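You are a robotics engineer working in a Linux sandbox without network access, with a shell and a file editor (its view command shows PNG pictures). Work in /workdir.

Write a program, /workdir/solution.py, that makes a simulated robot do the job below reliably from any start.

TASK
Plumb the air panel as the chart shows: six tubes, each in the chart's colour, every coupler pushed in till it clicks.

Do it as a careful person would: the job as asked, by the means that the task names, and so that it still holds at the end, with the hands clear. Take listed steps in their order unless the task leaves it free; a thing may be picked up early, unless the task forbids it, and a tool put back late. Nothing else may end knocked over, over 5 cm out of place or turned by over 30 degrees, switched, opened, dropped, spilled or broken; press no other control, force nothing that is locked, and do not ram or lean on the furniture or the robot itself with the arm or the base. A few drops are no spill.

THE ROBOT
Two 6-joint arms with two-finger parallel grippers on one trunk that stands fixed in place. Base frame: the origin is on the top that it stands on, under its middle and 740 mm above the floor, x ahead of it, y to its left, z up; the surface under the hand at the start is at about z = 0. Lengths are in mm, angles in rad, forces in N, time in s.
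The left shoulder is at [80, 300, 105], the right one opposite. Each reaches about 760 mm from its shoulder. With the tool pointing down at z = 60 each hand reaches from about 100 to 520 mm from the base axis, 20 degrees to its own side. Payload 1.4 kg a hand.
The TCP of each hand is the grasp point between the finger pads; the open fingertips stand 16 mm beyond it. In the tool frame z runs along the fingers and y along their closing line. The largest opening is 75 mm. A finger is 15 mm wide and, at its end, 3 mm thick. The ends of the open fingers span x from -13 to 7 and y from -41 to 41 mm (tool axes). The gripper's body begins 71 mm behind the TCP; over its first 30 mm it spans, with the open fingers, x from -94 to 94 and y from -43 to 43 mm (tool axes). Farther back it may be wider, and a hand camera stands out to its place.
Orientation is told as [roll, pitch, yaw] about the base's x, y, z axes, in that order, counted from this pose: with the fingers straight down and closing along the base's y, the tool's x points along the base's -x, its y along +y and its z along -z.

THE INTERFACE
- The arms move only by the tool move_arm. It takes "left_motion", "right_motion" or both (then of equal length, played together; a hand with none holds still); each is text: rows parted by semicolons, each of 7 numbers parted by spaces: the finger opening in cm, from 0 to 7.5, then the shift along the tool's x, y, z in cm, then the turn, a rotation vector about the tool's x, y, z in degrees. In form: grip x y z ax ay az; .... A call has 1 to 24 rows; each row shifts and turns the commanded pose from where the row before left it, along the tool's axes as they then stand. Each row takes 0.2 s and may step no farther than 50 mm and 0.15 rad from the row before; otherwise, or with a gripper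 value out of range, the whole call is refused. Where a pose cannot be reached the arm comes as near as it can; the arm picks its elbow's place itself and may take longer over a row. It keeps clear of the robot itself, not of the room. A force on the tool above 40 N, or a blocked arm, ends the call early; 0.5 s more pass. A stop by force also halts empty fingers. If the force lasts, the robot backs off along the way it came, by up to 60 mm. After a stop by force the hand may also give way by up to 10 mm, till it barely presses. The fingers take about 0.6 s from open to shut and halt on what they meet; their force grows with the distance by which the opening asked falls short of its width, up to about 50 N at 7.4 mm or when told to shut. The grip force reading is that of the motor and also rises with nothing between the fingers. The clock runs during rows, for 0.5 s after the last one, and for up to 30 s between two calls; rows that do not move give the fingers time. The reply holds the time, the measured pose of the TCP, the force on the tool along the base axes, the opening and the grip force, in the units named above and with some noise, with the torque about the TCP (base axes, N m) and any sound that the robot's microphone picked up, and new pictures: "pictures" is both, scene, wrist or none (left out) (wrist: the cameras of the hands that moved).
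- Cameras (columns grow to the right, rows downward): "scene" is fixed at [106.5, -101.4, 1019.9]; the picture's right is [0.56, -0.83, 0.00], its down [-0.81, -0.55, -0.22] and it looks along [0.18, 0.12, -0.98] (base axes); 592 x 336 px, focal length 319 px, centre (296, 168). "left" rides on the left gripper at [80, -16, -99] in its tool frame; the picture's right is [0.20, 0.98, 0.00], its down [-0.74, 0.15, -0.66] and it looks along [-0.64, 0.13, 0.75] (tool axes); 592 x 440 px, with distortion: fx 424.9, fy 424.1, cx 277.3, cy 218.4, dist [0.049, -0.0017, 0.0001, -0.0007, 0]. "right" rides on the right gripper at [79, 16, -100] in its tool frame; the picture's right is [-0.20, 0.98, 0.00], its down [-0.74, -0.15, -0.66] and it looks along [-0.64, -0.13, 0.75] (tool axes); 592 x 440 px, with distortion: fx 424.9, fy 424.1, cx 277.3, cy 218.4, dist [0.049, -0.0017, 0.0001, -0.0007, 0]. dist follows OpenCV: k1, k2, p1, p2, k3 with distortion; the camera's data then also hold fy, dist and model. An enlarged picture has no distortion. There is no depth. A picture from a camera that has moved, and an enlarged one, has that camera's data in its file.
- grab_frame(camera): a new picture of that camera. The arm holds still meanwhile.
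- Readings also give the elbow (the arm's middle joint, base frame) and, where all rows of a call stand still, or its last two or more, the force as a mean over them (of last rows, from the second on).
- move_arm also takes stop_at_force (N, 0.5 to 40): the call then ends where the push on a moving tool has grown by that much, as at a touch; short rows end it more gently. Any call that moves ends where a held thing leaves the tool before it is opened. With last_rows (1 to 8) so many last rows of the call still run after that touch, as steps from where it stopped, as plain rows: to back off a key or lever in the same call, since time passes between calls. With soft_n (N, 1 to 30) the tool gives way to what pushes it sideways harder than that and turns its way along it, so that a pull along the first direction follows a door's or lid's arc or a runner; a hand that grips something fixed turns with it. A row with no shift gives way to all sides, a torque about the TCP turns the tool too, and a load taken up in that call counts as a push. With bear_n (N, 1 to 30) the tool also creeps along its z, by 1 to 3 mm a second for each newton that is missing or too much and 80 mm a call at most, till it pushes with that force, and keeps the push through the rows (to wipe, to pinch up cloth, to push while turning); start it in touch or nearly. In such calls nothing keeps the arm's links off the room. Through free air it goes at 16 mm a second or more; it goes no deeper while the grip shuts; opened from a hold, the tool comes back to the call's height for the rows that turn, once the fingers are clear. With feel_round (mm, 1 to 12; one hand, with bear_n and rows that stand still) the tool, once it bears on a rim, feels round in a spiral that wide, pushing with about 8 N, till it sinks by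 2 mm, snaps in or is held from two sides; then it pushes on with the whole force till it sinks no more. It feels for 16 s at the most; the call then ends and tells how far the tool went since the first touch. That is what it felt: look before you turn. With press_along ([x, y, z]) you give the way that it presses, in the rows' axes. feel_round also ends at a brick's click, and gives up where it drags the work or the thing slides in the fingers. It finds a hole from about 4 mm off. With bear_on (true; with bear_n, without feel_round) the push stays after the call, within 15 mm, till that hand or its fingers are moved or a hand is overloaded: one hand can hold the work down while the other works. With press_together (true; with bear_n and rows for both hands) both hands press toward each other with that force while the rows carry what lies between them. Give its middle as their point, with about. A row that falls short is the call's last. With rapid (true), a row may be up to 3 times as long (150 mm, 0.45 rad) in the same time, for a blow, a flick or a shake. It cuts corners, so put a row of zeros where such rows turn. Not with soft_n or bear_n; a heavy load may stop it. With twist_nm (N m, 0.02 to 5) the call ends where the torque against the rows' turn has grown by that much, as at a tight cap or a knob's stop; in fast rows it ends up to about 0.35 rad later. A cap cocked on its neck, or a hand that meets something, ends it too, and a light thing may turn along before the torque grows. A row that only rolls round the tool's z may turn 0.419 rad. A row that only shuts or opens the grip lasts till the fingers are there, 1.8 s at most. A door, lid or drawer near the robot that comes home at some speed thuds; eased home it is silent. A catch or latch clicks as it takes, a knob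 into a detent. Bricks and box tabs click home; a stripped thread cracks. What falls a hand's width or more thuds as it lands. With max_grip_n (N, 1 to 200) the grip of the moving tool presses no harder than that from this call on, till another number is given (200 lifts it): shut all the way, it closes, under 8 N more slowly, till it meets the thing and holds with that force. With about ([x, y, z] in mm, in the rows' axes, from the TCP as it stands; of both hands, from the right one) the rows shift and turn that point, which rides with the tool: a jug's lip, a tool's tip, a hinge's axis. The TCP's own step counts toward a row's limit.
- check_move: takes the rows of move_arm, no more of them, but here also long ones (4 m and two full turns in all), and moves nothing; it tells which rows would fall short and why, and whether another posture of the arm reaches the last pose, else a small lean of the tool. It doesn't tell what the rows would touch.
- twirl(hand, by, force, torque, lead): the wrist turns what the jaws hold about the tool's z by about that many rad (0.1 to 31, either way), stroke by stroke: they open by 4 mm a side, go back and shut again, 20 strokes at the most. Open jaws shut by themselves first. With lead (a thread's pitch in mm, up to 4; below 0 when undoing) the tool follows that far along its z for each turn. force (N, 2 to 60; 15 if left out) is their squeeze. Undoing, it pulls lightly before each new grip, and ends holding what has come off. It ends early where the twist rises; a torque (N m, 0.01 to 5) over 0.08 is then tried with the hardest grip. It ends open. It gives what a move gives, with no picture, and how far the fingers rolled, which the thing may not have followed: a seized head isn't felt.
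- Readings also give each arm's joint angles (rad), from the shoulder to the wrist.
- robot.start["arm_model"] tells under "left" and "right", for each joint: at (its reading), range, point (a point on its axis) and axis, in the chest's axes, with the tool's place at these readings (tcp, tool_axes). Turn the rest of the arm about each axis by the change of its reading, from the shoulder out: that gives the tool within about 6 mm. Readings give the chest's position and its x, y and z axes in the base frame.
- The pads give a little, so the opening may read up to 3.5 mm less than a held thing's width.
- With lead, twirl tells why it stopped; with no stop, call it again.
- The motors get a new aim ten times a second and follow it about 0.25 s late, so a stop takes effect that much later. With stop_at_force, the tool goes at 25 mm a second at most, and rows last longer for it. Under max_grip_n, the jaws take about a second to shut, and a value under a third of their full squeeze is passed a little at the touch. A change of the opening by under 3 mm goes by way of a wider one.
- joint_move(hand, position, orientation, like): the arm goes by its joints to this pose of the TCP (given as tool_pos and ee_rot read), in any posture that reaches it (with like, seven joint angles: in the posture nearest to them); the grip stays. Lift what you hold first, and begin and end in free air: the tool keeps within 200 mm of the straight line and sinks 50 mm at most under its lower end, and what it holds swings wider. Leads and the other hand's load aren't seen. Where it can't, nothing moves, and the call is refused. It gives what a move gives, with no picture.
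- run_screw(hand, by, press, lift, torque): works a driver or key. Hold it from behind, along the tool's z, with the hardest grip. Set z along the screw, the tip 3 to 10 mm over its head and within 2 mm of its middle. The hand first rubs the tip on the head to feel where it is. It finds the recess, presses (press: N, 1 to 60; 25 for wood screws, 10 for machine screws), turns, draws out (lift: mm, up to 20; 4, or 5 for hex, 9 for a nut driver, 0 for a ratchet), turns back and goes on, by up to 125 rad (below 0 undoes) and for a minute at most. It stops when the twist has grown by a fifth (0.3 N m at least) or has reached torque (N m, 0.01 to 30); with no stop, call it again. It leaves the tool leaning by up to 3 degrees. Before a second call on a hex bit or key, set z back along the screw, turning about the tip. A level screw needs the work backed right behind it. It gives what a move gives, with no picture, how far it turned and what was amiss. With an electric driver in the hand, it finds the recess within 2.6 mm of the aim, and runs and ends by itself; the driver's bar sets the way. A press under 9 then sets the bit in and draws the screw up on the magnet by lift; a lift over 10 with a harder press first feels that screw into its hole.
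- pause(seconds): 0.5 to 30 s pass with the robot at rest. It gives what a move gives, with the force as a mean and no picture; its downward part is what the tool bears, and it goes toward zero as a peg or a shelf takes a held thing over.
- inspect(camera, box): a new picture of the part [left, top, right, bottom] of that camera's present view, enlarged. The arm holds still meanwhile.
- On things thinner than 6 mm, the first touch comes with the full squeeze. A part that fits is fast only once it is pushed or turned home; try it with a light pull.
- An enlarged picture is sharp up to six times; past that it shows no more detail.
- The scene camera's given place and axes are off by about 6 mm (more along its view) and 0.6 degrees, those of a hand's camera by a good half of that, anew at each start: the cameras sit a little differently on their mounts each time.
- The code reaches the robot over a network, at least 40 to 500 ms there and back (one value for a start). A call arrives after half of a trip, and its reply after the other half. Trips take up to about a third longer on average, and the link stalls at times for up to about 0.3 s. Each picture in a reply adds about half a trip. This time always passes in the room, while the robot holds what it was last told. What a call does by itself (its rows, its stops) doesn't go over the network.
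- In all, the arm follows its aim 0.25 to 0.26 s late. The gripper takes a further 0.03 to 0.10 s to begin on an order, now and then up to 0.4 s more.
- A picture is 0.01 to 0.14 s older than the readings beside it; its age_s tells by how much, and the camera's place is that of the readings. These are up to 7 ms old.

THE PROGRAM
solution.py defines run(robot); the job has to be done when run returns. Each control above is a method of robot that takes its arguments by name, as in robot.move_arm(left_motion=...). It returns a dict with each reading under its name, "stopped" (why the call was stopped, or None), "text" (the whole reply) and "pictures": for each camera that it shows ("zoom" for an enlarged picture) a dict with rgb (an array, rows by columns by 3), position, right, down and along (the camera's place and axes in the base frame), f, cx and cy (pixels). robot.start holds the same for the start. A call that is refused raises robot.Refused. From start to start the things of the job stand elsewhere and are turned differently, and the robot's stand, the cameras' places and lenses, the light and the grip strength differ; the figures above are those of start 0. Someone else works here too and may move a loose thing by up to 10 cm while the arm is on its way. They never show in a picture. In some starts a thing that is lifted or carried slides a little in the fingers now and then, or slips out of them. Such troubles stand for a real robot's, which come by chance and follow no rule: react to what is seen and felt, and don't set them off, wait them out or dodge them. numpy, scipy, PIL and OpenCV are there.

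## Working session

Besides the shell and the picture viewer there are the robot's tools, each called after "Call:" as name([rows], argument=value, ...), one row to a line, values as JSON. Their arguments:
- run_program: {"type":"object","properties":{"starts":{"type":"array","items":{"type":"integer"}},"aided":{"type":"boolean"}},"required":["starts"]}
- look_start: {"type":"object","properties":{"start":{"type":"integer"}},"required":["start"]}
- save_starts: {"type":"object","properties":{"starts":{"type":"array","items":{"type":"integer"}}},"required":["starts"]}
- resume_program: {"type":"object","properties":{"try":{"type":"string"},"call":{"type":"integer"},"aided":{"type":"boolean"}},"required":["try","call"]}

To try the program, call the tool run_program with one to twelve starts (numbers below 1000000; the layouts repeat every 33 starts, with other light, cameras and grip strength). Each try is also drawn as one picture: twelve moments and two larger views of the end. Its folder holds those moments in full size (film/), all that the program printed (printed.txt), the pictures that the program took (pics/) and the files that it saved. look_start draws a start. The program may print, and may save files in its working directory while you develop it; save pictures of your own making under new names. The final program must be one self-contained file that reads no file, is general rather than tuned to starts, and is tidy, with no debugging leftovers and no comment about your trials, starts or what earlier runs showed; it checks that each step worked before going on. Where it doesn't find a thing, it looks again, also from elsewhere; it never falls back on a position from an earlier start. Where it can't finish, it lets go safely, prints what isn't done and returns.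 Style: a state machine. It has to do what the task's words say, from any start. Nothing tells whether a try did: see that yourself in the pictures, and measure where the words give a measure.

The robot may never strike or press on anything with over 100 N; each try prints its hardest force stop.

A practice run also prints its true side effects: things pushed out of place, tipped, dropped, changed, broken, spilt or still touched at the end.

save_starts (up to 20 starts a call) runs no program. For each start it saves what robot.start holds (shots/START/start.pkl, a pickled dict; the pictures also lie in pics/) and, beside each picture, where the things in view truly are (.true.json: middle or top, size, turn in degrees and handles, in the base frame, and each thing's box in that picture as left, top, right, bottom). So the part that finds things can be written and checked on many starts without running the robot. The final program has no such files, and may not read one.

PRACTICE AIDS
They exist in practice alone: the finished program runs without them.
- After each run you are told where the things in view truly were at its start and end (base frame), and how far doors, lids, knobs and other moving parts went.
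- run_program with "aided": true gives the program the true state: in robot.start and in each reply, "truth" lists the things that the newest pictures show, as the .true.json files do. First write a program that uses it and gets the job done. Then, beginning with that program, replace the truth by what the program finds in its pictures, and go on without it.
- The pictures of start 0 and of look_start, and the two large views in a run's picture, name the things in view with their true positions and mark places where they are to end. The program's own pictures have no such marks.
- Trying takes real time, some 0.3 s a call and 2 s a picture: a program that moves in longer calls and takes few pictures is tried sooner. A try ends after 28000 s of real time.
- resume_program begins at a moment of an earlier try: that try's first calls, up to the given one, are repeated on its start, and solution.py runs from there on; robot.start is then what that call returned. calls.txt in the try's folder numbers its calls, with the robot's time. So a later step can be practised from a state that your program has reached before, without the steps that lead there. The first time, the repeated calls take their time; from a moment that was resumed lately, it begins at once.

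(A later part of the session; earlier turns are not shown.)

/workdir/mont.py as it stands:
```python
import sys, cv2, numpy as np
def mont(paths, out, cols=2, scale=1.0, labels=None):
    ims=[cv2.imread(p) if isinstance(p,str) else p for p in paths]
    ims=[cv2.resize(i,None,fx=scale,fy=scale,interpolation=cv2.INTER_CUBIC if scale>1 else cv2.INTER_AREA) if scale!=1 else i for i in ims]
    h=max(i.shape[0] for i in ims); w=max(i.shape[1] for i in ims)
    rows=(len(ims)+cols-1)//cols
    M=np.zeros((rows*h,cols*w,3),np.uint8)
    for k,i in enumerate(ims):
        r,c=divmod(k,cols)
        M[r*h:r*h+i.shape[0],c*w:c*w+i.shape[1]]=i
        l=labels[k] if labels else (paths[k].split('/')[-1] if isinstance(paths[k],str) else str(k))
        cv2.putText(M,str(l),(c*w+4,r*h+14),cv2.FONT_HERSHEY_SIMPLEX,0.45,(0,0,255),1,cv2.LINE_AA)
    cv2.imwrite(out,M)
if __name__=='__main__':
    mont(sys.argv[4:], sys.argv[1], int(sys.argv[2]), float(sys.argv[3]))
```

```bash
cd /workdir && sed -n 900,1310p plumb.py
```

```text
    def lie_under(self, port):
        """The loose couplers that a coupler in this port would stand over."""
        x, y, _ = port_places(self.panel)[port]
        return [c for c in self.loose if c.place[0] > x - 62 and abs(c.place[1] - y) < 22]

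    def tube_height(self, colour, places):
        """How high a tube of this colour would be at these places: plugged ones hang from their ports."""
        z = np.full(len(places), 9.0)
        for tube in CHART:
            if tube.colour == colour and len(self.open_ports(tube)) < 2:
                left, right = port_places(self.panel)[list(tube.ports), 1]
                under = (places[:, 1] < left + 40) & (places[:, 1] > right - 40)
                z[under] = np.interp(self.panel[0] - places[under, 0], [40, 90, 160], [PORT_Z, 32, 9])
        return z

    def take_on(self, port, coupler):
        """Sets the next piece of work."""
        self.port, self.target, self.berth, self.landing, self.slid = port, coupler, (0, 0), 0.0, 0.0
        self.fresh = self.checked = False
        self.tries[port] += 1
        self.misses[port] += 1

    def pick_grip(self):
        """Sets the best hand and grip for the chosen coupler, and tells whether there is any."""
        hands = sorted(self.hands.values(), key=lambda hand: hand.side != self.target.tube.side)
        for grips in (WORK_GRIPS[:3], WORK_GRIPS[3:], SHIFT_GRIPS):
            for hand, other in (hands, hands[::-1]):
                for grip in grips:
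                    if self.within_reach(hand, *self.grip_pose(grip)):
                        self.park([other])
                        if self.can_work_at(hand, *self.grip_pose(grip)):
                            self.hand, self.grip = hand, grip
                            return True
        return False

    def pick_berth(self, view):
        """Sets where the fingers come down, and where they open."""
        around = Surroundings(view, self.target, self.tube_height)
        berths = (berth for berth in around.berths(self.panel[0], self.failed[self.port])[:6]
                  if not any(berth) or self.can_work_at(self.hand, *self.grip_pose(self.grip, berth)))
        self.berth = next(berths, (0, 0))
        self.landing = around.landing(self.berth)

    def hover(self, aside):
        """Looks at the chosen coupler from close by: the view and what may be that coupler."""
        hand, target, (p, R) = self.hand, self.target, self.grip_pose(self.grip)
        p = at_height(p + turn((target.heading + self.grip[1]) * UP) @ [60 * self.grip[0], aside, 0], TRAVEL_Z - 6)
        if aside and not self.can_work_at(hand, p, R):
            return None, []
        self.go(*self.way_to(hand, p, R), pictures='wrist')
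        view = hand.view(self.picture(hand))
        others = [c.place for c in self.loose if c.colour == target.colour and c is not target]

        def wanted(places):
            keep = self.on_table(places) & (np.linalg.norm(places - target.place, axis=1) < 90)
            return keep & np.all([np.linalg.norm(places - other, axis=1) > 14 for other in others], 0)

        found = find_couplers(view, target.colour, wanted)
        found.append(fit_lying(view, target.colour, target.place, [target.heading]))
        return view, [c for c in found if c and wanted(c.place[None])[0] and self.is_loose(view, c)]

    def close_in(self):
        """Comes down at the berth with shut fingers, so that no tube gets between them, pushes its way over the
        target, opens, goes down and shuts. Tells whether nothing held the hand up."""
        p, R = self.grip_pose(self.grip)
        berth, landing = self.grip_pose(self.grip, self.berth)[0], self.grip_pose(self.grip, (self.landing, 0))[0]
        over = 16 * UP
        sweep = [Stop(landing + over, R, 12)] if any(self.berth) else []
        self.go(Stop(berth + over - 30 * R[:, 2], R), Stop(berth + over, R, 20), *sweep)
        if self.settle(landing + over, R, 2.0, UP) > 8:
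            return False
        slide = [Stop(landing + 3 * UP, R, 10), Stop(p + 3 * UP, R, 12)] if self.landing else []
        slant = abs(np.sin(self.grip[1]))
        self.go(Stop(opening=OPENING + 20 * slant, wait=1), *slide, Stop(p, R, 10, wait=1), Stop(opening=0, wait=2))
        return self.hand.pose()[0][2] < p[2] + 5

    # ---- the held coupler

    def holds(self):
        return 11 < self.hand.gap < 15

    def grip_pose(self, grip, offset=(0, 0)):
        """The tool's pose that takes the chosen coupler, shifted along and beside it."""
        middle, axes = self.target.pose
        R = axes @ attitude(0, *grip)
        tips = middle + axes @ [GRIP_STATION, 0, -3.5] + turn(self.target.heading * UP) @ [*offset, 0]
        return tips - R @ FINGER_TIP, R

    def tool_pose(self, middle, axes):
        """The tool's pose that gives the held coupler this pose."""
        R = axes @ self.held[1].T
        return middle - R @ self.held[0], R

    def at_port(self, depth, offset=(0, 0), dip=0.0):
        """The tool's pose that puts the nipple's tip this deep into the port."""
        facing = turn(self.panel[2] * UP)
        axes = facing @ turn([0, dip, 0])
        return self.tool_pose(port_places(self.panel)[self.port] + facing @ [depth, *offset] - axes @ NIPPLE_TIP, axes)

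    def tip_at_port(self):
        """The nipple's tip from the port's mouth: inward, sideways, upward."""
        p, R = self.hand.pose()
        tip = p + R @ (self.held[0] + self.held[1] @ NIPPLE_TIP)
        return (tip - port_places(self.panel)[self.port]) @ turn(self.panel[2] * UP)

    def slide_seen(self, view):
        """How far above its expected place the body's front edge shows between the fingers, against the panel."""
        p, R = self.hand.pose()
        rises = np.arange(-16, 9, 0.5)
        edge = np.array([[(10, y * SIGN[self.hand.side], 7 + rise) for rise in rises] for y in (0.5, 2, 3.5)])
        body = sample(view.paint, view.project(p + (self.held[0] + edge @ self.held[1].T) @ R.T)).sum(2).mean(0)
        step = np.convolve(body, np.r_[-np.ones(6) / 6, 0, np.ones(8) / 8], 'valid')
        return rises[8 + step.argmax()] if step.max() > 0.35 else 0.0

    def pressing(self, depth, force, offset, dip):
        """The stop that presses the coupler along the port's axis with this force at this depth."""
        return Stop(*self.at_port(depth, offset, dip), 14, turn(self.panel[2] * UP) @ [force, 0, -0.2 * force])

    def push(self, offset, steps, dip):
        """Presses the coupler in by (depth, force) steps; returns what was heard."""
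        return self.go(*[self.pressing(depth, force, offset, dip) for depth, force in steps], keep_aim=True)

    def shake_off(self):
        """Makes sure that the hand is up and its shut fingers are empty; a caught tube drops as they rise open."""
        hand = self.hand
        for z in (125, 160, 195):
            p, R = hand.pose()
            if hand.gap < 2 and p[2] > TRAVEL_Z - 10:
                return
            upright = turn(turn_of(attitude(0, -0.2, 0) @ R.T) / 3) @ R
            self.go(Stop(p + 3 * UP, R, opening=45, wait=1), Stop(at_height(p, z), upright, 15),
                    Stop(opening=0, wait=1))

    # ---- states

    def survey(self):
        """Finds the panel, and by its rings the errors of both arms and cameras."""
        hands, shots, guesses = self.hands.values(), [], []
        for count, pose in enumerate(SURVEY_POSES + LOOKOUTS + SPARE_SURVEY_POSES, 1):
            shift = self.panel[1] if guesses and pose not in LOOKOUTS else 0
            for hand, picture in self.look_around(pose, np.array([0, shift, 0])):
                view = hand.view(picture)
                rings = find_rings(view)
                shots.append(Shot(hand, self.reply, view, rings))
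                named, guess = name_rings(view, rings)
                if named:
                    guesses.append(guess)
                    self.panel = np.median(guesses, axis=0)
            self.note_rings(shots, lambda shot: name_rings(shot.view, shot.rings, self.panel)[0])
            if count >= len(SURVEY_POSES + LOOKOUTS) and all(len(hand.sightings) >= 12 for hand in hands):
                break
        if any(len(hand.sightings) < 6 for hand in hands):
            print('The panel was not found.')
            return self.finish
        for hand in hands:
            views = [shot.view for shot in shots if shot.hand is hand]
            hand.fingers, tip = find_fingers(views)
            hand.tip_slopes = views[0].slopes(tip)
        self.recalibrate()
        self.note_rings(shots, lambda shot: match_rings(shot.view, shot.rings, self.panel, 15))
        self.recalibrate()
        self.note_rings(shots, lambda shot: match_rings(shot.view, shot.rings, self.panel, 8))
        complete = self.take_stock(self.couplers_in(shot.view for shot in shots[2 * len(SURVEY_POSES):]))
        return self.choose if complete else self.scan

    def scan(self):
        """Looks the table over for the loose couplers, from more places while some are missing."""
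        sightings = []
        for count, pose in enumerate(LOOKOUTS + SPARE_LOOKOUTS, 1):
            sightings += self.couplers_in(hand.view(picture) for hand, picture in self.look_around(pose))
            if count >= len(LOOKOUTS) and self.take_stock(sightings):
                break
        return self.choose

    def check_ports(self):
        """Looks at the panel from above. An empty port is open again; a coupler that is not home is taken anew."""
        origin, facing = at_height(self.panel, 0), turn(self.panel[2] * UP)
        views = [hand.view(picture) for pose in PORT_LOOKOUTS for hand, picture in self.look_around(pose, origin)]
        least = SEATED_DEPTH if self.doubt else LOOSE_DEPTH
        self.checked, self.doubt, hanging = True, False, []
        for tube in CHART:
            for port, mouth in zip(tube.ports, port_places(self.panel)[list(tube.ports)]):
                depth = depth_in_port(views, tube.colour, mouth, facing)
                if depth is not None and depth < (0 if port in self.reseated else least):
                    self.plugged.discard(port)
                if depth is not None and depth > -2 and port not in self.plugged and self.tries[port] < MOST_TRIES:
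                    place = mouth + facing @ ([depth, 0, 0] - NIPPLE_TIP)
                    hanging.append((port, Coupler(tube.colour, place[:2], self.panel[2], raised=PORT_Z - 8, tube=tube)))
        if not hanging:
            return self.scan if len(self.plugged) < 12 else self.finish
        self.take_on(*hanging[0])
        self.reseated.add(self.port)
        self.hand, self.grip = self.hands[self.target.tube.side], WORK_GRIPS[0]
        self.park([other for other in self.hands.values() if other is not self.hand])
        p, R = self.grip_pose(self.grip)
        self.go(*self.way_to(self.hand, at_height(p, TRAVEL_Z + 10), R))
        return self.grasp

    def choose(self):
        """Picks the next coupler and its port. A begun tube comes first, then the inner ones, so that finished loops
        cover few loose couplers."""
        if self.reply['time'] > MOST_SECONDS:
            return self.finish
        if self.doubt:
            return self.check_ports
        options = []
        for tube in CHART:
            ports, ends = self.open_ports(tube), self.ends_of(tube)
            ys = port_places(self.panel)[ports, 1]
            if len(ends) < len(ports):
                ports = [ports[np.abs(ys - end.place[1]).argmin()] for end in ends]
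            for i, (coupler, port) in enumerate(zip(ends, ports)):
                cost = 8 * len(ys) + 7 * tube.layer + 3 * self.tries[port] + 4 * (coupler.score < 0.5)
                cost += 20 * max(max(end.clutter for end in ends) - 0.08, 0)
                cost += 30 * any(other is not coupler for other in self.lie_under(port))
                if len(ends) == 2:      # the first end should draw the loop open, but not taut
                    cost += abs((ys[i] - ends[1 - i].place[1]) * (1 - 2 * i) - 180) / 300
                if self.tries[port] < MOST_TRIES:
                    options.append((cost, port, coupler))
        if options:
            self.take_on(*min(options, key=lambda option: option[0])[1:])
            return self.tug if self.misses[self.port] > MOST_MISSES else self.approach
        if not (self.checked and self.fresh):
            return self.check_ports
        for tube in CHART:
            for port in self.open_ports(tube):
                if self.tries[port] < MOST_TRIES and self.tugs[tube] < MOST_TUGS:
                    middle = port_places(self.panel)[list(tube.ports), :2].mean(0)
                    self.take_on(port, Coupler(tube.colour, middle, 0.0, tube=tube))
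                    return self.tug
        return self.finish

    def tug(self):
        """Draws a coupler that cannot be found or taken out of its place, by a bit of its tube that lies free."""
        coupler, tube = self.target, self.target.tube
        self.misses[self.port] = 0
        self.tugs[tube] += 1
        if self.tugs[tube] > MOST_TUGS:
            return self.choose
        poses = LOOKOUTS + SPARE_LOOKOUTS[:3]
        views = [hand.view(picture) for pose in poses for hand, picture in self.look_around(pose)]
        places = coupler.place + np.mgrid[-130:130:2.0, -130:130:2.0].reshape(2, -1).T
        bits = lying_bits(views, tube.colour, places[self.on_table(places + [25, 0])])

        def cost(bit):
            along, beside = np.abs((bit.place - coupler.place) @ coupler.pose[1][:2, :2])
            return bit.clutter + abs(along - 55) / 400 + beside / 200

        for self.target, view in sorted(bits, key=lambda pair: cost(pair[0]))[:8]:
            self.target.tube = tube
            if self.pick_grip():
                self.pick_berth(view)
                (p, R), berth = self.grip_pose(self.grip), self.grip_pose(self.grip, self.berth)[0]
                pull = 40 * unit(self.target.place - coupler.place)
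                pull[0] += np.clip(self.panel[0] - 130 - coupler.place[0], -20, 20)
                self.go(*self.way_to(self.hand, at_height(berth, TRAVEL_Z), R))
                if self.close_in() and self.hand.gap > 1.5:
                    self.go(Stop(p + 8 * UP, R), Stop(p + np.r_[pull, 8], R, 15))
                return self.let_go
        return self.scan

    def approach(self):
        """Looks at the coupler again, from the sides if something hides it, until it lies where it is expected."""
        target = self.target
        if not self.pick_grip():
            return self.tug
        for _ in range(4):
            hand = self.hand
            view, found = self.hover(0)
            for aside in (45, -45):
                if all(c.score < 0.6 for c in found):
                    found += self.hover(aside * SIGN[hand.side])[1]
            if not found:
                break
            seen = max(found, key=lambda c: c.score - np.linalg.norm(c.place - target.place) / 100
                       - abs(wrap(c.heading - target.heading)) / 10)
            shifted = np.linalg.norm(seen.place - target.place) > 15
            turned = abs(wrap(seen.heading - target.heading)) > 0.3
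            target.place, target.heading, target.dip = seen.place, seen.heading, seen.dip * (seen.score > 0.55)
            if shifted and len(self.open_ports(target.tube)) == 2:
                self.tries[self.port] -= 0.9 * (seen.score > 0.7)       # the tube was moved: that is no failed try
                break
            if not self.pick_grip():
                return self.tug
            if not shifted and not turned and hand is self.hand:
                self.pick_berth(view)
                return self.grasp
        return self.scan

    def grasp(self):
        """Takes the coupler and draws it out to the berth."""
        hand, (p, R), (middle, _) = self.hand, self.grip_pose(self.grip), self.target.pose
        reached = self.close_in()
        self.loose = [c for c in self.loose if c is not self.target]
        if not self.holds():
            if not reached:
                self.failed[self.port].append(self.berth)
            return self.let_go
        self.misses[self.port] = 0
        (p1, R1), flip = hand.pose(), np.pi * round(self.grip[1] / np.pi)
        self.held = (R1.T @ (middle - p1) * [1, 0, 1], attitude(0, self.grip[0], flip).T)
        if middle[2] > PORT_Z / 2:
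            return self.insert
        if any(self.berth):
            self.go(Stop(p + 5 * UP, R), Stop(self.grip_pose(self.grip, self.berth)[0] + 7 * UP, R, 14))
        return self.carry if self.grip in WORK_GRIPS and self.within_reach(hand, *self.at_port(-15)) else self.lay_down

    def carry(self):
        """Takes the coupler over the other tubes to its port and looks at both."""
        hand = self.hand
        self.go(*self.way_to(hand, *self.at_port(-33), 32), pictures='wrist')
        if not self.holds():
            return self.let_go
        if np.linalg.norm(self.tip_at_port() - [-33, 0, 0]) > 20:
            return self.lay_down
        view = hand.view(self.picture(hand))
        self.slid = self.slide_seen(view)
        hand.note(match_rings(view, find_rings(view), self.panel, 8))
        self.recalibrate()
        return self.insert

    def insert(self):
        """Feeds the nipple into the port, searching round if it meets the face; presses and rocks it till it clicks."""
        jams = 0
        for offset in [(0, -self.slid)] * int(abs(self.slid) > 2.5) + list(SEARCH):
            self.go(Stop(*self.at_port(-7, offset), 15))
            self.settle(*self.at_port(-7, offset), 1.5, np.array([1.0, 0, 0]))
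            for steps, dip in PUSHES:
                heard = self.push(offset, steps, dip)
                if not self.holds():
                    self.doubt = True
                    return self.let_go
                if 'snap' in heard:
                    self.seat = (offset, dip)
                    return self.release
                if self.reply['stopped'] or self.tip_at_port()[0] < 7:
                    break
            jams += self.tip_at_port()[0] > 11
            self.go(Stop(*self.at_port(8, offset), 10), Stop(*self.at_port(-10, offset), 10), keep_aim=True)
            if jams == 2:
                break
        return self.lay_down

    def release(self):
        """Presses the latched coupler right home, eases the push off, opens and rises clear."""
        firm, light = (self.pressing(NIPPLE_LENGTH, force, *self.seat) for force in (19, 4))
        clear = Stop(at_height(light.p - [8, 0, 0], TRAVEL_Z + 10), light.R, 20)
        self.go(firm, Stop(wait=2), light, Stop(wait=1), Stop(opening=OPENING, wait=1), clear, Stop(opening=0, wait=1),
                keep_aim=True)
        self.plugged.add(self.port)
        self.shake_off()
        return self.choose

    def lay_down(self):
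        """Lays the held coupler before its port, turned toward it as far as the arm allows, to be taken anew."""
        hand, port = self.hand, port_places(self.panel)[self.port]
        spots = [port[:2] + (x, y) for x in (-115, -140) for y in (0, -30, 30)]
        spots.sort(key=lambda spot: -min([np.linalg.norm(spot - c.place) for c in self.loose] + [50]))
        axis = hand.pose()[1] @ self.held[1][:, 0]
        for share in (0, 0.25, 0.5, 0.75, 1):
            for spot in [*spots[:3], np.minimum(self.target.place, [port[0] - 90, np.inf])]:
                middle, axes = lying(*spot, share * np.arctan2(axis[1], axis[0]))
                p, R = self.tool_pose(middle + UP, axes)
                if self.can_work_at(hand, p, R):
                    self.go(*self.way_to(hand, p + 12 * UP, R, 30), Stop(p, R, 8))
                    return self.let_go
        return self.let_go

    def let_go(self):
        """Opens the fingers and rises clear."""
        hand = self.hand
        p, R = hand.pose()
        self.go(Stop(p + UP, R, opening=max(OPENING, hand.gap + 8), wait=2),
                Stop(at_height(p, max(p[2], TRAVEL_Z + 10)), R, 20), Stop(opening=0, wait=1))
        self.shake_off()
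        return self.check_ports if self.doubt else self.scan

    def finish(self):
        """Takes the hands back."""
        self.park(self.hands.values())
        return self.report

    def report(self):
        """Tells what is not done."""
        for tube in CHART:
            for port in self.open_ports(tube):
                print(f'Not done: the {COLOURS[tube.colour]} tube is not plugged into {PORTS[port]}.')

    def refused(self):
        """After a refused call: lets go and looks anew, or gives up if that keeps happening."""
        self.refusals += 1
        if self.refusals > MOST_REFUSALS:
            return self.report
        return self.let_go if self.hand else self.finish


def run(robot):
    job = Job(robot)
    state = job.survey
    while state:
        try:
            state = state()
        except robot.Refused:
            state = job.refused
```

```bash
cd /workdir && cat dev.py; cat brief.py; cat pics.py; cat data.py
```

```text
import pickle,sys,time,copy,numpy as np,cv2
import plumb
np.set_printoptions(precision=2,suppress=True,linewidth=250,legacy='1.25')
LIMIT=[600]
class Spy:
    def __init__(s,robot): s.r=robot; s.start=robot.start; s.Refused=robot.Refused; s.n=0; s.t=0; s.log=[(0,'start',robot.start)]; s.state=''; s.truth=[]
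    def __getattr__(s,k):
        f=getattr(s.r,k)
        def g(**a):
            if s.t>LIMIT[0]: raise SystemExit('time cap')
            r=f(**a); s.n+=1; s.t=r.get('time',s.t); s.log.append((s.n,s.state,r))
            if r.get('truth') and r['pictures']: s.truth=r['truth']
            for l in r['text'].split('\n'):
                if not l.startswith(('time','left_','right_','chest','left joints','right joints','taken','heard: snap','stops so far','every row')) and 'times; it' not in l and l.strip(): print('   >> call',s.n,l[:250])
            return r
        return g
class Job(plumb.Job):
    def take_stock(s,sightings):
        r=super().take_stock(sightings)
        print('stock',' '.join('%s%s%d,%d/%d(%.2f,%.2f)'%(plumb.COLOURS[c.colour][2],c.tube.side[0],*c.place,np.degrees(c.heading),c.score,c.clutter) for c in sorted(s.loose,key=lambda c:-c.place[1])))
        return r
    def hover(s,aside):
        v,f=super().hover(aside); t=s.target
        if f:
            c=max(f,key=lambda c:c.score-np.linalg.norm(c.place-t.place)/100-abs(plumb.wrap(c.heading-t.heading))/10)
            print('   hover',c.place.round(1),round(np.degrees(c.heading),1),round(c.score,2),round(c.clutter,2),s.grip,'dip %d'%np.degrees(c.dip),s.hand.side[0] if s.hand.side!=t.tube.side else '','~' if aside else '')
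        elif v: print('   none'+'~'*bool(aside))
        return v,f
    def holds(s):
        if s.robot.state=='grasp': print('   grip',(*s.berth,round(s.landing)),(s.hand.pose()[0]-s.grip_pose(s.grip)[0]).round(1),s.hand.gap)
        elif not super().holds(): print('   LOST',s.hand.gap)
        return super().holds()
    def close_in(s):
        r=super().close_in()
        if s.robot.state=='tug': print('   TUG',s.target.place.round(),round(np.degrees(s.target.heading)),round(s.target.clutter,2),s.grip,s.berth,r,s.hand.gap)
        return r
    def slide_seen(s,view):
        r=super().slide_seen(view); print('   held',s.held[0].round(1),'slid',r); return r
    def push(s,offset,steps,dip):
        if len(steps)>3: print('   before',s.tip_at_port().round(1))
        h=super().push(offset,steps,dip)
        print('   push',steps[-1]+((dip,) if dip else ()),s.tip_at_port().round(1),s.reply[s.hand.side+'_wrist_force'],h); return h
    def shake_off(s):
        if s.robot.state=='release': print('plugged',plumb.PORTS[s.port])
        if s.hand.gap>=2 or s.hand.pose()[0][2]<plumb.TRAVEL_Z-10: print('   shake',s.hand.gap,s.hand.pose()[0].round())
        super().shake_off()
_depth=plumb.depth_in_port
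def depth_in_port(*a):
    d=_depth(*a); print('   port',d and round(d,1)); return d
plumb.depth_in_port=depth_in_port
_bits=plumb.lying_bits
def lying_bits(*a):
    b=_bits(*a); print('   bits',[(*x.place.round().astype(int).tolist(),int(np.degrees(x.heading)),round(float(x.clutter),2)) for x,_ in b]); return b
plumb.lying_bits=lying_bits
def drive(robot,hook=None,job=None,state=None,n0=0):
    spy=Spy(robot); spy.n=n0
    if job is None: job=Job(spy); state=job.survey
    else: job.robot=spy; state=getattr(job,state)
    real=sys.stdout; sys.stdout=open('log.txt','w',buffering=1)
    saves={}; t0=time.process_time()
    try:
        while state:
            spy.state=state.__name__
            if spy.state in ('choose','approach','grasp','carry','insert','scan','check_ports','tug'):
                d={k:v for k,v in job.__dict__.items() if k not in ('robot','reply','debug')}; saves[spy.n,spy.state]=pickle.dumps(d)
            print('[%d t=%.0f] %s'%(spy.n,job.reply['time'],spy.state), plumb.PORTS[job.port] if spy.state=='approach' else '')
            name=spy.state; state=state()
            if name=='survey' and job.panel is not None:
                print('panel',job.panel)
                for h in job.hands.values(): print(h.side,len(h.sightings),np.degrees(h.error[:9]),h.error[9:12],'rms %.2f'%np.std(h.misfit(h.error,job.panel)[15:]))
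            if name in ('approach','carry') and spy.truth and job.target is not None:
                ref=np.r_[job.target.place,7] if name=='approach' else job.hand.pose()[0]
                T=[t for t in spy.truth if t['name']==plumb.COLOURS[job.target.colour]+' coupler']
                if T: t=min(T,key=lambda t:np.linalg.norm(t['centre']-ref)); print('   T',t['centre'],t['yaw']+90,t['tilt'])
            if hook and hook(job,name): break
    finally:
        for f in (sys.stdout,real): print('RESULT plugged',len(job.plugged),'tries',job.tries,'calls',spy.n,'t',job.reply['time'],'cpu %.0f'%(time.process_time()-t0),file=f)
        sys.stdout=real
        pickle.dump(saves,open('saves.pkl','wb'))
        for _,_,r in spy.log:
            for p in r.get('pictures',{}).values(): p['rgb']=cv2.imencode('.png',p['rgb'])[1]
        pickle.dump(spy.log,open('log.pkl','wb'))
def restore(robot,run,call,state):
    job=Job.__new__(Job); job.__dict__.update(pickle.loads(pickle.load(open(f'/workdir/runs/{run}/saves.pkl','rb'))[call,state])); job.reply=robot.start; job.robot=robot
    job.__dict__.setdefault('misses',np.zeros(12)); job.__dict__.setdefault('tugs',dict.fromkeys(plumb.CHART,0))
    return job
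def load(run):
    L=pickle.load(open(f'/workdir/runs/{run}/log.pkl','rb'))
    for _,_,r in L:
        for p in r.get('pictures',{}).values(): p['rgb']=cv2.imdecode(p['rgb'],1)
    return L
import sys,re,os
# compact view of a try's log: normal couplers on one line
for run in sys.argv[1:]:
    f=f'runs/{run}/log.txt'
    if not os.path.exists(f): f=f'runs/{run}/printed.txt'
    print('=====',run); out=''
    for l in open(f):
        l=l.rstrip()
        if l.startswith('   T ') or l.startswith('   bits') or l.startswith('   port') or re.match(r'\[.*\] (choose|grasp|carry|insert|release)',l) or l.startswith('   before') or l.startswith('   push (11'): continue
        l=re.sub(r'\s+',' ',l).replace('(-0.47, 0)','').replace('[ ','[').replace(' ]',']')
        m=re.match(r' hover \[(\S+) (\S+)\] (\S+) (\S+) (\S+)(.*)',l)
        if m: l=' H%d,%d/%d(%s,%s)%s'%(float(m[1]),float(m[2]),float(m[3]),m[4],m[5],re.sub(r' ?dip -?[0-3]\b','',m[6]).replace(' ',''))
        m=re.match(r' push \(12, ([-\d., ]+)\) \[(\S+) (\S+) (\S+)\] \[.*\](.*)',l)
        if m: l=' P%s:%d,%d,%d%s'%(m[1],float(m[2]),float(m[3]),float(m[4]),m[5])
        m=re.match(r' held .* slid (.*)',l)
        if m: l=' s'+m[1]
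        m=re.match(r' grip (\(.*\)) \[(\S+) (\S+) (\S+)\] (.*)',l)
        if m: l=' G%s z%s g%s'%(m[1].replace(' ','').replace('(0,0,0)',''),m[4],m[5])
        if l.startswith('plugged'): l=' OK'
        if l.startswith(' >>'): l=l[:150]
        l=l.replace('approach ','')
        out+=l if l.startswith(' ') else '\n'+l
    # drop the plain one-go couplers
    lines=[l for l in out.split('\n') if l and not (os.environ.get('ALL') is None and re.fullmatch(r'\[\d+ t=\d+\] [A-Z12 ]+( H\S+){1,2} G\S* z\S+ g12\.\d s-?[012]\.\d P14:\S+ snap OK',l))]
    lines=[re.sub(r'\(0\.[89]\d,0\.0\d\)|\(1\.0\d,0\.0\d\)','',l) for l in lines if not l.startswith(('panel','left','right','RESULT'))]
    print('\n'.join(lines).replace('\nstock',' stock'))
import sys,dev,cv2
from mont import mont
# python3 pics.py run cols scale call[:side] ...
L=dev.load(sys.argv[1]); ims=[];lab=[]
for a in sys.argv[4:]:
    rng,_,side=a.partition(':'); lo,_,hi=rng.partition('-'); hi=hi or lo
    for n,s,r in L:
        if int(lo)<=n<=int(hi):
            for k,p in r.get('pictures',{}).items():
                if k!='scene' and k.startswith(side): ims.append(p['rgb'][:300,:,::-1].copy()); lab.append(f'{n} {s} {k}')
mont(ims,'v/a.png',int(sys.argv[2]),float(sys.argv[3]),lab); print(lab)
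import dev,pickle,numpy as np,os
from plumb import *
def views(run,states=('approach','scan','check_ports','carry')):
    """(call,state,side,view,jobdict) with calibrated cameras"""
    L=dev.load(run); S=pickle.load(open(f'/workdir/runs/{run}/saves.pkl','rb')); keys=sorted(S); out=[]
    for n,s,r in L:
        if s in states and r.get('pictures'):
            ks=[k for k in keys if k[0]<n and k[1]==s] or keys[:1]
            d=pickle.loads(S[ks[-1]])
            for side,p in r['pictures'].items():
                if side in d['hands']:
                    h=d['hands'][side]; h.read(r); out.append((n,s,side,h.view(p),d,r.get('truth')))
    return out
```

```bash
cd /workdir && ls runs | tail -20; sed -n 1,140p runs/033_start324/log.txt | cut -c1-200
```

```text
032_start268
032_start269
032_start271
032_start273
032_start278
032_start281
032_start283
032_start286
033_start297
033_start301
033_start302
033_start304
033_start306
033_start311
033_start314
033_start315
033_start316
033_start319
033_start324
033_start326
[0 t=0] survey 
stock al353,432/-25(0.92,0.01) al324,375/-24(0.94,0.01) ul380,278/6(0.87,0.02) ul388,215/6(0.91,0.02) ll345,158/16(0.96,0.01) ll349,101/15(0.97,0.01) ur356,62/-4(0.96,0.02) ur359,-1/-4(0.93,0.02) lr30
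panel [446.15  86.21  -0.01]
left 25 [ 0.66  0.69 -1.4   0.31  0.62  4.33 -0.02  0.12  0.44] [ 3.87 -3.52 -3.77] rms 0.52
right 20 [-0.5   0.44 -1.8   2.63 -0.29 -0.72  0.11  0.04  0.93] [-0.67 -0.24 -3.62] rms 0.57
[7 t=12] choose 
[7 t=12] approach SIDE B
   hover [348.6 159. ] 16.7 0.96 0.02 (-0.47, 0) dip 0  
   T [346.0, 163.0, 7.0] 17.0 90
[10 t=17] grasp 
   grip (0, 0, 0) [-1.5 -0.3  0.6] 12.8
[13 t=22] carry 
   held [-8.1 -0.  16.8] slid 0.0
   T [390.0, 272.0, 41.0] 0.0 91
[14 t=25] insert 
   before [-6.3 -0.4  1. ]
   push (12, 14) [17.2 -0.5  2.2] [-10.6, 0.8, -0.9] snap
[17 t=30] release 
plugged SIDE B
[18 t=35] choose 
[18 t=35] approach 1B
   hover [386.5  91.7] -29.7 0.99 0.03 (-0.47, 0) dip 1  
   hover [385.   90.7] -30.6 0.94 0.03 (-0.47, 0) dip 1  
   T [384.0, 95.0, 7.0] -31.0 90
[23 t=39] grasp 
   grip (0, 0, 0) [-0.2  0.1  0.7] 12.8
[25 t=43] carry 
   held [-6.8  0.  16.3] slid 0.5
   T [391.0, 113.0, 40.0] -1.0 90
[26 t=46] insert 
   before [-7.2  0.5 -1. ]
   push (12, 14) [14.6  1.8  1.4] [-17.4, 0.7, -0.3] snap
[28 t=50] release 
plugged 1B
[29 t=54] choose 
[29 t=54] approach END A
   hover [337.8  16.3] -47.6 1.0 0.0 (-0.47, 0) dip 1  
   T [337.0, 19.0, 7.0] -48.0 90
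[32 t=59] scan 
stock al352,432/-25(0.94,0.00) al323,374/-24(0.94,0.01) ul379,278/6(0.86,0.02) ul387,214/6(0.90,0.02) ur385,44/-62(0.96,0.04) ur337,19/-46(0.98,0.01) lr302,-76/13(0.98,0.02) lr316,-139/13(0.99,0.01) a
[35 t=66] choose 
[35 t=66] approach END A
   hover [336.   11.7] -49.1 0.92 0.02 (-0.47, 0) dip 0  
   T [337.0, 19.0, 7.0] -48.0 90
[38 t=70] grasp 
   grip (0, 0, 0) [-1.1 -3.   1.5] 13.0
[40 t=74] carry 
   held [-4.8  0.  16.3] slid 0.0
   T [388.0, -91.0, 39.0] 0.0 93
[41 t=78] insert 
   before [-6.5  0.8 -0.9]
   push (12, 14) [14.3 -1.8 -1.6] [-19.7, -0.7, -0.7] 
   push (12, 19) [15.4 -2.5 -0.9] [-24.8, -0.8, -1.7] 
   push (12, 19, -0.14) [17.3 -2.1  0.5] [-16.9, 0.0, 1.6] 
   push (12, 19, 0.12) [11.  -2.7 -2.4] [-27.8, -1.7, -1.8] 
   before [-7.4  0.4  4.5]
   push (12, 14) [ 7.2 -2.7  5.4] [-19.0, 0.0, 1.6] 
   push (12, 19) [ 8.7 -3.4  5.9] [-24.1, -1.0, 2.7] 
   push (12, 19, -0.14) [14.5 -1.7  1.2] [-14.8, 0.2, -6.0] 
   push (12, 19, 0.12) [11.6 -3.  -0.5] [-23.1, 2.0, -6.4] 
[53 t=102] lay_down 
[55 t=104] let_go 
   shake 12.8 [320. -95.  95.]
[57 t=110] scan 
stock al352,432/-25(0.94,0.01) al323,374/-23(0.95,0.01) ul379,278/6(0.86,0.02) ul388,214/6(0.89,0.03) ur432,84/-73(0.78,0.07) lr308,-47/23(0.75,0.24) ur320,-69/-63(0.97,0.07) lr316,-139/13(0.99,0.01) 
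[60 t=117] choose 
[60 t=117] approach 2A
   T [424.0, 83.0, 12.0] -24.0 62
[60 t=117] tug 
   bits [(314, 203, 11, 0.21), (324, 205, 10, 0.15), (334, 206, 11, 0.06), (344, 208, 9, 0.0), (354, 210, 7, 0.0), (368, 211, 0, 0.0), (382, 211, -2, 0.03), (392, 211, 4, 0.05)]
   TUG [392. 211.] 5 0.05 (-0.47, 0) (0, -14) True 13.0
[73 t=138] let_go 
[74 t=141] scan 
stock al352,432/-25(0.94,0.00) al323,375/-23(0.94,0.01) ul377,277/-2(0.85,0.02) ul362,244/7(0.64,0.29) ur429,76/-78(0.81,0.06) lr308,-47/22(0.77,0.22) ur319,-70/-66(0.97,0.05) lr316,-139/13(0.99,0.01)
[77 t=148] choose 
[77 t=148] approach 2A
   T [421.0, 78.0, 12.0] -33.0 62
[77 t=148] tug 
   bits [(304, -15, -67, 0.0), (311, -28, -66, 0.0), (317, -41, -66, 0.26)]
   TUG [304. -15.] -68 0.0 (-0.47, 0.4) (-14, 7) True 0.0
[89 t=168] let_go 
[90 t=171] scan 
stock al352,431/-25(0.93,0.01) al323,374/-24(0.94,0.01) ul377,277/-2(0.86,0.02) ul362,244/5(0.76,0.26) ur432,77/-76(0.80,0.07) lr307,-46/21(0.71,0.35) ur308,-79/-68(0.99,0.02) lr316,-140/13(0.99,0.01)
[93 t=179] choose 
[93 t=179] approach END A
   hover [305.7 -84.9] -71.2 0.82 0.02 (-0.47, 0) dip 13  
   T [308.0, -78.0, 9.0] -71.0 75
[96 t=183] grasp 
   grip (0, 0, 0) [-3.  -3.3 -1. ] 13.1
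[98 t=188] carry 
   held [-6.2  0.  14.6] slid -4.0
   T [384.0, -89.0, 40.0] 1.0 95
[99 t=191] insert 
   before [-5.7  0.4  3.2]
   push (12, 14) [14.1 -1.5 -0.2] [-17.7, -1.8, -3.4] 
   push (12, 19) [15.4 -2.5  0.4] [-23.1, -0.8, -3.7] 
   push (12, 19, -0.14) [18.3 -1.8  2.4] [-14.5, 0.9, -2.6] 
   push (12, 19, 0.12) [11.4 -3.   0.1] [-25.2, -2.1, -6.0] 
   before [-7.1  0.2  0.9]
   push (12, 14) [14.7 -1.7  0.7] [-10.2, 4.3, -3.4] 
   push (12, 19) [16.1 -2.8  0.7] [-22.2, 3.6, 0.6] 
   push (12, 19, -0.14) [18.3 -1.6  2.2] [-17.9, -0.9, -1.6] 
   push (12, 19, 0.12) [12.1 -3.1 -0.4] [-24.4, 1.2, -0.3] 
[111 t=216] lay_down 
[113 t=218] let_go 
[114 t=221] scan 
stock al352,432/-26(0.93,0.00) al323,375/-23(0.94,0.01) ul378,277/-2(0.86,0.02) ul362,245/8(0.91,0.11) ur433,82/-74(0.77,0.08) lr308,-43/15(0.92,0.07) ur311,-87/-59(0.97,0.01) lr316,-140/13(0.99,0.01)
[117 t=228] choose 
[117 t=228] approach 2A
   T [424.0, 82.0, 12.0] -22.0 62
[117 t=228] tug 
   bits [(396, 96, -26, 0.14)]
   TUG [396.  96.] -26 0.14 (-0.47, 0.4) (-7, -21) True 0.0
[130 t=248] let_go 
[131 t=251] scan 
stock al353,432/-25(0.95,0.01) al323,375/-24(0.94,0.01) ul378,277/-2(0.85,0.02) ul362,245/8(0.90,0.13) ur434,88/-70(0.76,0.08) lr308,-44/16(0.90,0.09) ur307,-88/-63(0.98,0.01) lr316,-139/13(0.99,0.01)
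[134 t=258] choose 
[134 t=258] approach END A
   hover [306.  -95.7] -65.2 0.92 0.02 (-0.47, 0) dip 6  
   T [307.0, -87.0, 9.0] -65.0 82
[137 t=262] grasp 
   grip (0, 0, 0) [-2.9 -1.   0.4] 13.0
[139 t=266] carry 
   held [-7.2  0.  16. ] slid -2.0
   T [386.0, -90.0, 40.0] 1.0 91
[140 t=269] insert 
   before [-6.  -0.6  0.4]
   push (12, 14) [16.2 -1.5 -0. ] [-16.5, -0.9, -3.4] 
   push (12, 19) [17.5 -2.3  0.5] [-21.5, 3.1, 0.4] 
   push (12, 19, -0.14) [18.9 -1.6  2.1] [-13.9, 0.8, 0.5] 
   push (12, 19, 0.12) [13.1 -2.5 -0.8] [-18.1, 3.0, 3.1] 
   before [-6.8  0.7  5.5]
   push (12, 14) [10.7 -1.   6.8] [-18.2, 0.5, 3.4] 
   push (12, 19) [12.3 -1.8  6.7] [-23.1, -0.7, 6.7] 
   push (12, 19, -0.14) [17.9 -1.7  2.8] [-14.7, 0.7, -4.4] 
   push (12, 19, 0.12) [13.4 -2.7  0. ] [-24.0, 1.3, -10.4] 
[152 t=293] lay_down 
[154 t=296] let_go 
[155 t=299] scan 
stock al352,433/-25(0.94,0.01) al323,375/-23(0.94,0.01) ul378,277/-2(0.86,0.02) ul363,244/6(0.66,0.31) ur432,87/-76(0.76,0.08) lr307,-43/19(0.71,0.29) ur318,-69/-62(0.97,0.02) lr316,-140/13(0.99,0.01)
```

```bash
cd /workdir && sed -n 140,330p runs/033_start324/log.txt | grep -v '^stock\|   bits' | cut -c1-160; python3 pics.py 033_start324 3 1.0 26 41 99 140
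```

```text
[158 t=306] choose 
[158 t=306] approach 2A
   T [423.0, 88.0, 13.0] -22.0 61
[158 t=306] tug 
   >> call 170 stopped in row 6 (right hand): the force on the tool passed its limit at 40 N (the readings are from after the stop); the commanded pose is now t
   TUG [310. -29.] -68 0.0 (-0.47, 0.4) (-28, 7) True 0.0
[170 t=327] let_go 
[171 t=330] scan 
[174 t=338] choose 
[174 t=338] approach 2B
   hover [311.2 -52.5] 14.2 0.87 0.06 (-0.47, 0) dip 0  
   T [308.0, -52.0, 7.0] 15.0 90
[178 t=342] grasp 
   grip (7, 0, 2) [-2.  -0.4  2.4] 12.8
[182 t=348] carry 
   held [-7.7 -0.  18.7] slid -0.5
   T [387.0, 26.0, 42.0] 1.0 89
[183 t=351] insert 
   before [-7.  -0.2 -1.4]
   push (12, 14) [18.7 -3.3 -1. ] [-20.9, -4.9, 0.5] 
   push (12, 19) [20.7 -4.8 -0.6] [-25.1, -3.7, -0.4] 
   push (12, 19, -0.14) [21.4 -4.3  1.5] [-18.7, 0.7, 3.7] snap
[187 t=357] release 
plugged 2B
[188 t=361] choose 
[188 t=361] approach END B
   hover [ 327.7 -140.2] -61.0 1.02 0.01 (-0.47, 0) dip 0  
   hover [ 324.6 -146.1] -60.3 0.97 0.01 (-0.47, 0) dip 0  
   T [326.0, -138.0, 7.0] -60.0 90
[193 t=366] grasp 
   grip (0, 0, 0) [-3.  -2.5  2.2] 13.0
[195 t=370] carry 
   held [-5.2  0.  17.2] slid 0.0
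   T [389.0, -140.0, 39.0] 0.0 92
[196 t=374] insert 
   before [-6.6  0.2  0.5]
   push (12, 14) [15.2 -1.5 -0.5] [-16.3, 1.5, -5.6] 
   push (12, 19) [16.2 -1.8 -0.1] [-22.1, 0.0, -0.9] 
   push (12, 19, -0.14) [18.8 -1.4  1.7] [-17.7, 0.5, -3.1] 
   push (12, 19, 0.12) [12.  -1.9 -0.9] [-20.0, 3.5, 1.9] 
   before [-7.9  0.1  4.6]
   push (12, 14) [ 8.7 -1.5  5. ] [-17.6, 1.1, 4.2] 
   push (12, 19) [10.6 -1.9  3.4] [-17.5, 1.2, -1.1] 
   push (12, 19, -0.14) [17.5 -0.8  3. ] [-11.9, -0.6, -11.9] 
   push (12, 19, 0.12) [12.5 -2.   0.1] [-23.6, 0.4, -9.3] 
[209 t=398] lay_down 
[211 t=401] let_go 
[212 t=404] scan 
[215 t=411] choose 
[215 t=411] approach END B
   hover [ 334.4 -152.6] -55.7 0.97 0.01 (-0.47, 0) dip 0  
   T [335.0, -145.0, 7.0] -55.0 90
[218 t=415] grasp 
   grip (0, 0, 0) [-2.5 -2.2  1.8] 12.8
[220 t=419] carry 
   held [-5.7  0.  17.1] slid -0.5
   T [389.0, -139.0, 39.0] 0.0 92
[221 t=422] insert 
   before [-7.   0.3  0.5]
   push (12, 14) [15.8 -1.6  0.6] [-10.5, 3.0, -1.1] 
   push (12, 19) [16.8 -1.6  0.9] [-19.7, 1.2, -2.4] 
   push (12, 19, -0.14) [19.1 -1.4  2.3] [-15.6, 1.4, -0.3] snap
[226 t=430] release 
plugged END B
[227 t=434] choose 
[227 t=434] approach 1A
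   hover [362.7 246.2] 11.0 0.49 0.31 (-0.47, 0) dip 3  
   none~
   hover [363.1 246.4] 11.6 0.78 0.2 (-0.47, 0) dip 2  ~
   T [361.0, 249.0, 7.0] 10.0 90
[236 t=442] grasp 
   grip (0, -21, 0) [ 2.5 -0.6  2. ] 12.8
[239 t=448] carry 
   held [-3.8  0.  16.5] slid -1.0
   T [389.0, 150.0, 41.0] -1.0 92
[240 t=450] insert 
   before [-8.6  0.3 -1.6]
   push (12, 14) [16.3  1.5  0.9] [-17.0, -2.2, 4.9] snap
[242 t=454] release 
plugged 1A
[243 t=459] choose 
[243 t=459] approach SIDE A
   hover [380.7 276.8] 24.9 0.91 0.02 (-0.47, 0) dip 1  
   hover [381.  277.8] 26.4 0.91 0.23 (-0.47, 0) dip 1  
   T [379.0, 281.0, 7.0] 26.0 90
[249 t=462] grasp 
   grip (-7, 14, 0) [0.9 0.1 1.9] 12.8
[252 t=468] carry 
   held [-5.3  0.  16.9] slid -0.5
   T [389.0, 320.0, 41.0] 1.0 91
[253 t=471] insert 
   before [-8.3 -0.3  0.2]
   push (12, 14) [15.1 -1.9  1.7] [-16.2, 0.3, -1.4] snap
[255 t=475] release 
plugged SIDE A
[256 t=479] choose 
[256 t=479] approach END A
   hover [392.9 -15. ] -32.9 0.54 0.1 (-0.47, 0.4) dip 9  
   hover [397.5 -15.6] -32.7 0.68 0.0 (-0.47, 0.4) dip 14  ~
   T [393.0, -9.0, 10.0] -31.0 71
[261 t=486] scan 
[264 t=493] choose 
[264 t=493] approach 2A
   T [422.0, 76.0, 11.0] -33.0 67
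[264 t=493] tug 
[264 t=493] choose 
[264 t=493] approach END A
   hover [394.4 -15.6] -33.2 0.72 0.07 (-0.47, 0.4) dip 17  
   hover [393.6 -12.6] -27.3 0.76 0.02 (-0.6, 0.4) dip 20  
   T [393.0, -9.0, 10.0] -31.0 71
[268 t=499] tug 
[268 t=499] choose 
[268 t=499] approach P
   hover [323.3 375.7] -26.5 0.93 0.0 (-0.47, 0) dip 1  
   T [322.0, 379.0, 7.0] -27.0 90
[272 t=504] grasp 
   grip (0, 0, 0) [-1.1  0.2 -0. ] 12.8
[275 t=509] carry 
   held [-8.  0. 16.] slid 0.5
   T [390.0, 192.0, 40.0] -1.0 91
[276 t=512] insert 
   before [-7.7  0.2 -0.5]
   push (12, 14) [14.9  1.   1.3] [-11.7, -0.2, 2.7] snap
[278 t=516] release 
plugged P
[279 t=521] choose 
[279 t=521] approach OUT
   hover [355.  411.2] 59.3 0.92 0.01 (-0.47, 0) dip -1  
   hover [355.3 412.3] 63.0 0.9 0.0 (-0.47, 0) dip 0  
   T [353.0, 415.0, 7.0] 62.0 90
[284 t=527] grasp 
   grip (0, 0, 0) [-1.4  0.8 -0.1] 12.8
[286 t=531] carry 
   held [-6.9 -0.  15.5] slid 0.0
   T [394.0, 399.0, 42.0] 0.0 91
[287 t=534] insert 
   before [-9.5 -0.4 -1.4]
   push (12, 14) [14.8 -1.6  1.4] [-10.3, 1.4, 0.9] snap
[289 t=538] release 
plugged OUT
[290 t=543] choose 
[290 t=543] approach IN
   hover [ 348.8 -270.1] -12.6 0.95 0.0 (-0.47, 0) dip 0  
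   T [435.0, 190.0, 40.0] 0.0 90
[294 t=546] grasp 
   grip (0, 0, 0) [ 0.3 -1.4  1.5] 13.0
[296 t=550] carry 
   held [-5.7  0.  16.7] slid 0.5
   T [435.0, 190.0, 40.0] 0.0 90
[297 t=552] insert 
   before [-6.   1.2 -0.4]
   push (12, 14) [15.6 -0.5  0.8] [-14.8, 0.7, -1.4] snap
[300 t=558] release 
plugged IN
[301 t=562] choose 
[301 t=562] approach 2A
   T [422.0, 76.0, 11.0] -33.0 68
[301 t=562] tug 
[301 t=562] choose 
[301 t=562] approach END A
   T [394.0, -9.0, 10.0] -30.0 71
[301 t=562] tug 
[301 t=562] choose 
[301 t=562] approach 2A
   T [422.0, 76.0, 11.0] -33.0 68
[301 t=562] tug 
[301 t=562] choose 
[301 t=562] approach END A
   T [394.0, -9.0, 10.0] -30.0 71
[301 t=562] tug 
[301 t=562] choose 
[301 t=562] approach 2A
   T [422.0, 76.0, 11.0] -33.0 68
[301 t=562] tug 
[301 t=562] choose 
[301 t=562] approach END A
   T [394.0, -9.0, 10.0] -30.0 71
[301 t=562] tug 
[301 t=562] choose 
[301 t=562] approach 2A
   T [422.0, 76.0, 11.0] -33.0 68
[301 t=562] tug 
[301 t=562] choose 
[301 t=562] approach END A
   T [394.0, -9.0, 10.0] -30.0 71
[301 t=562] tug 
['26 carry left', '41 carry right', '99 carry right', '140 carry right']
```

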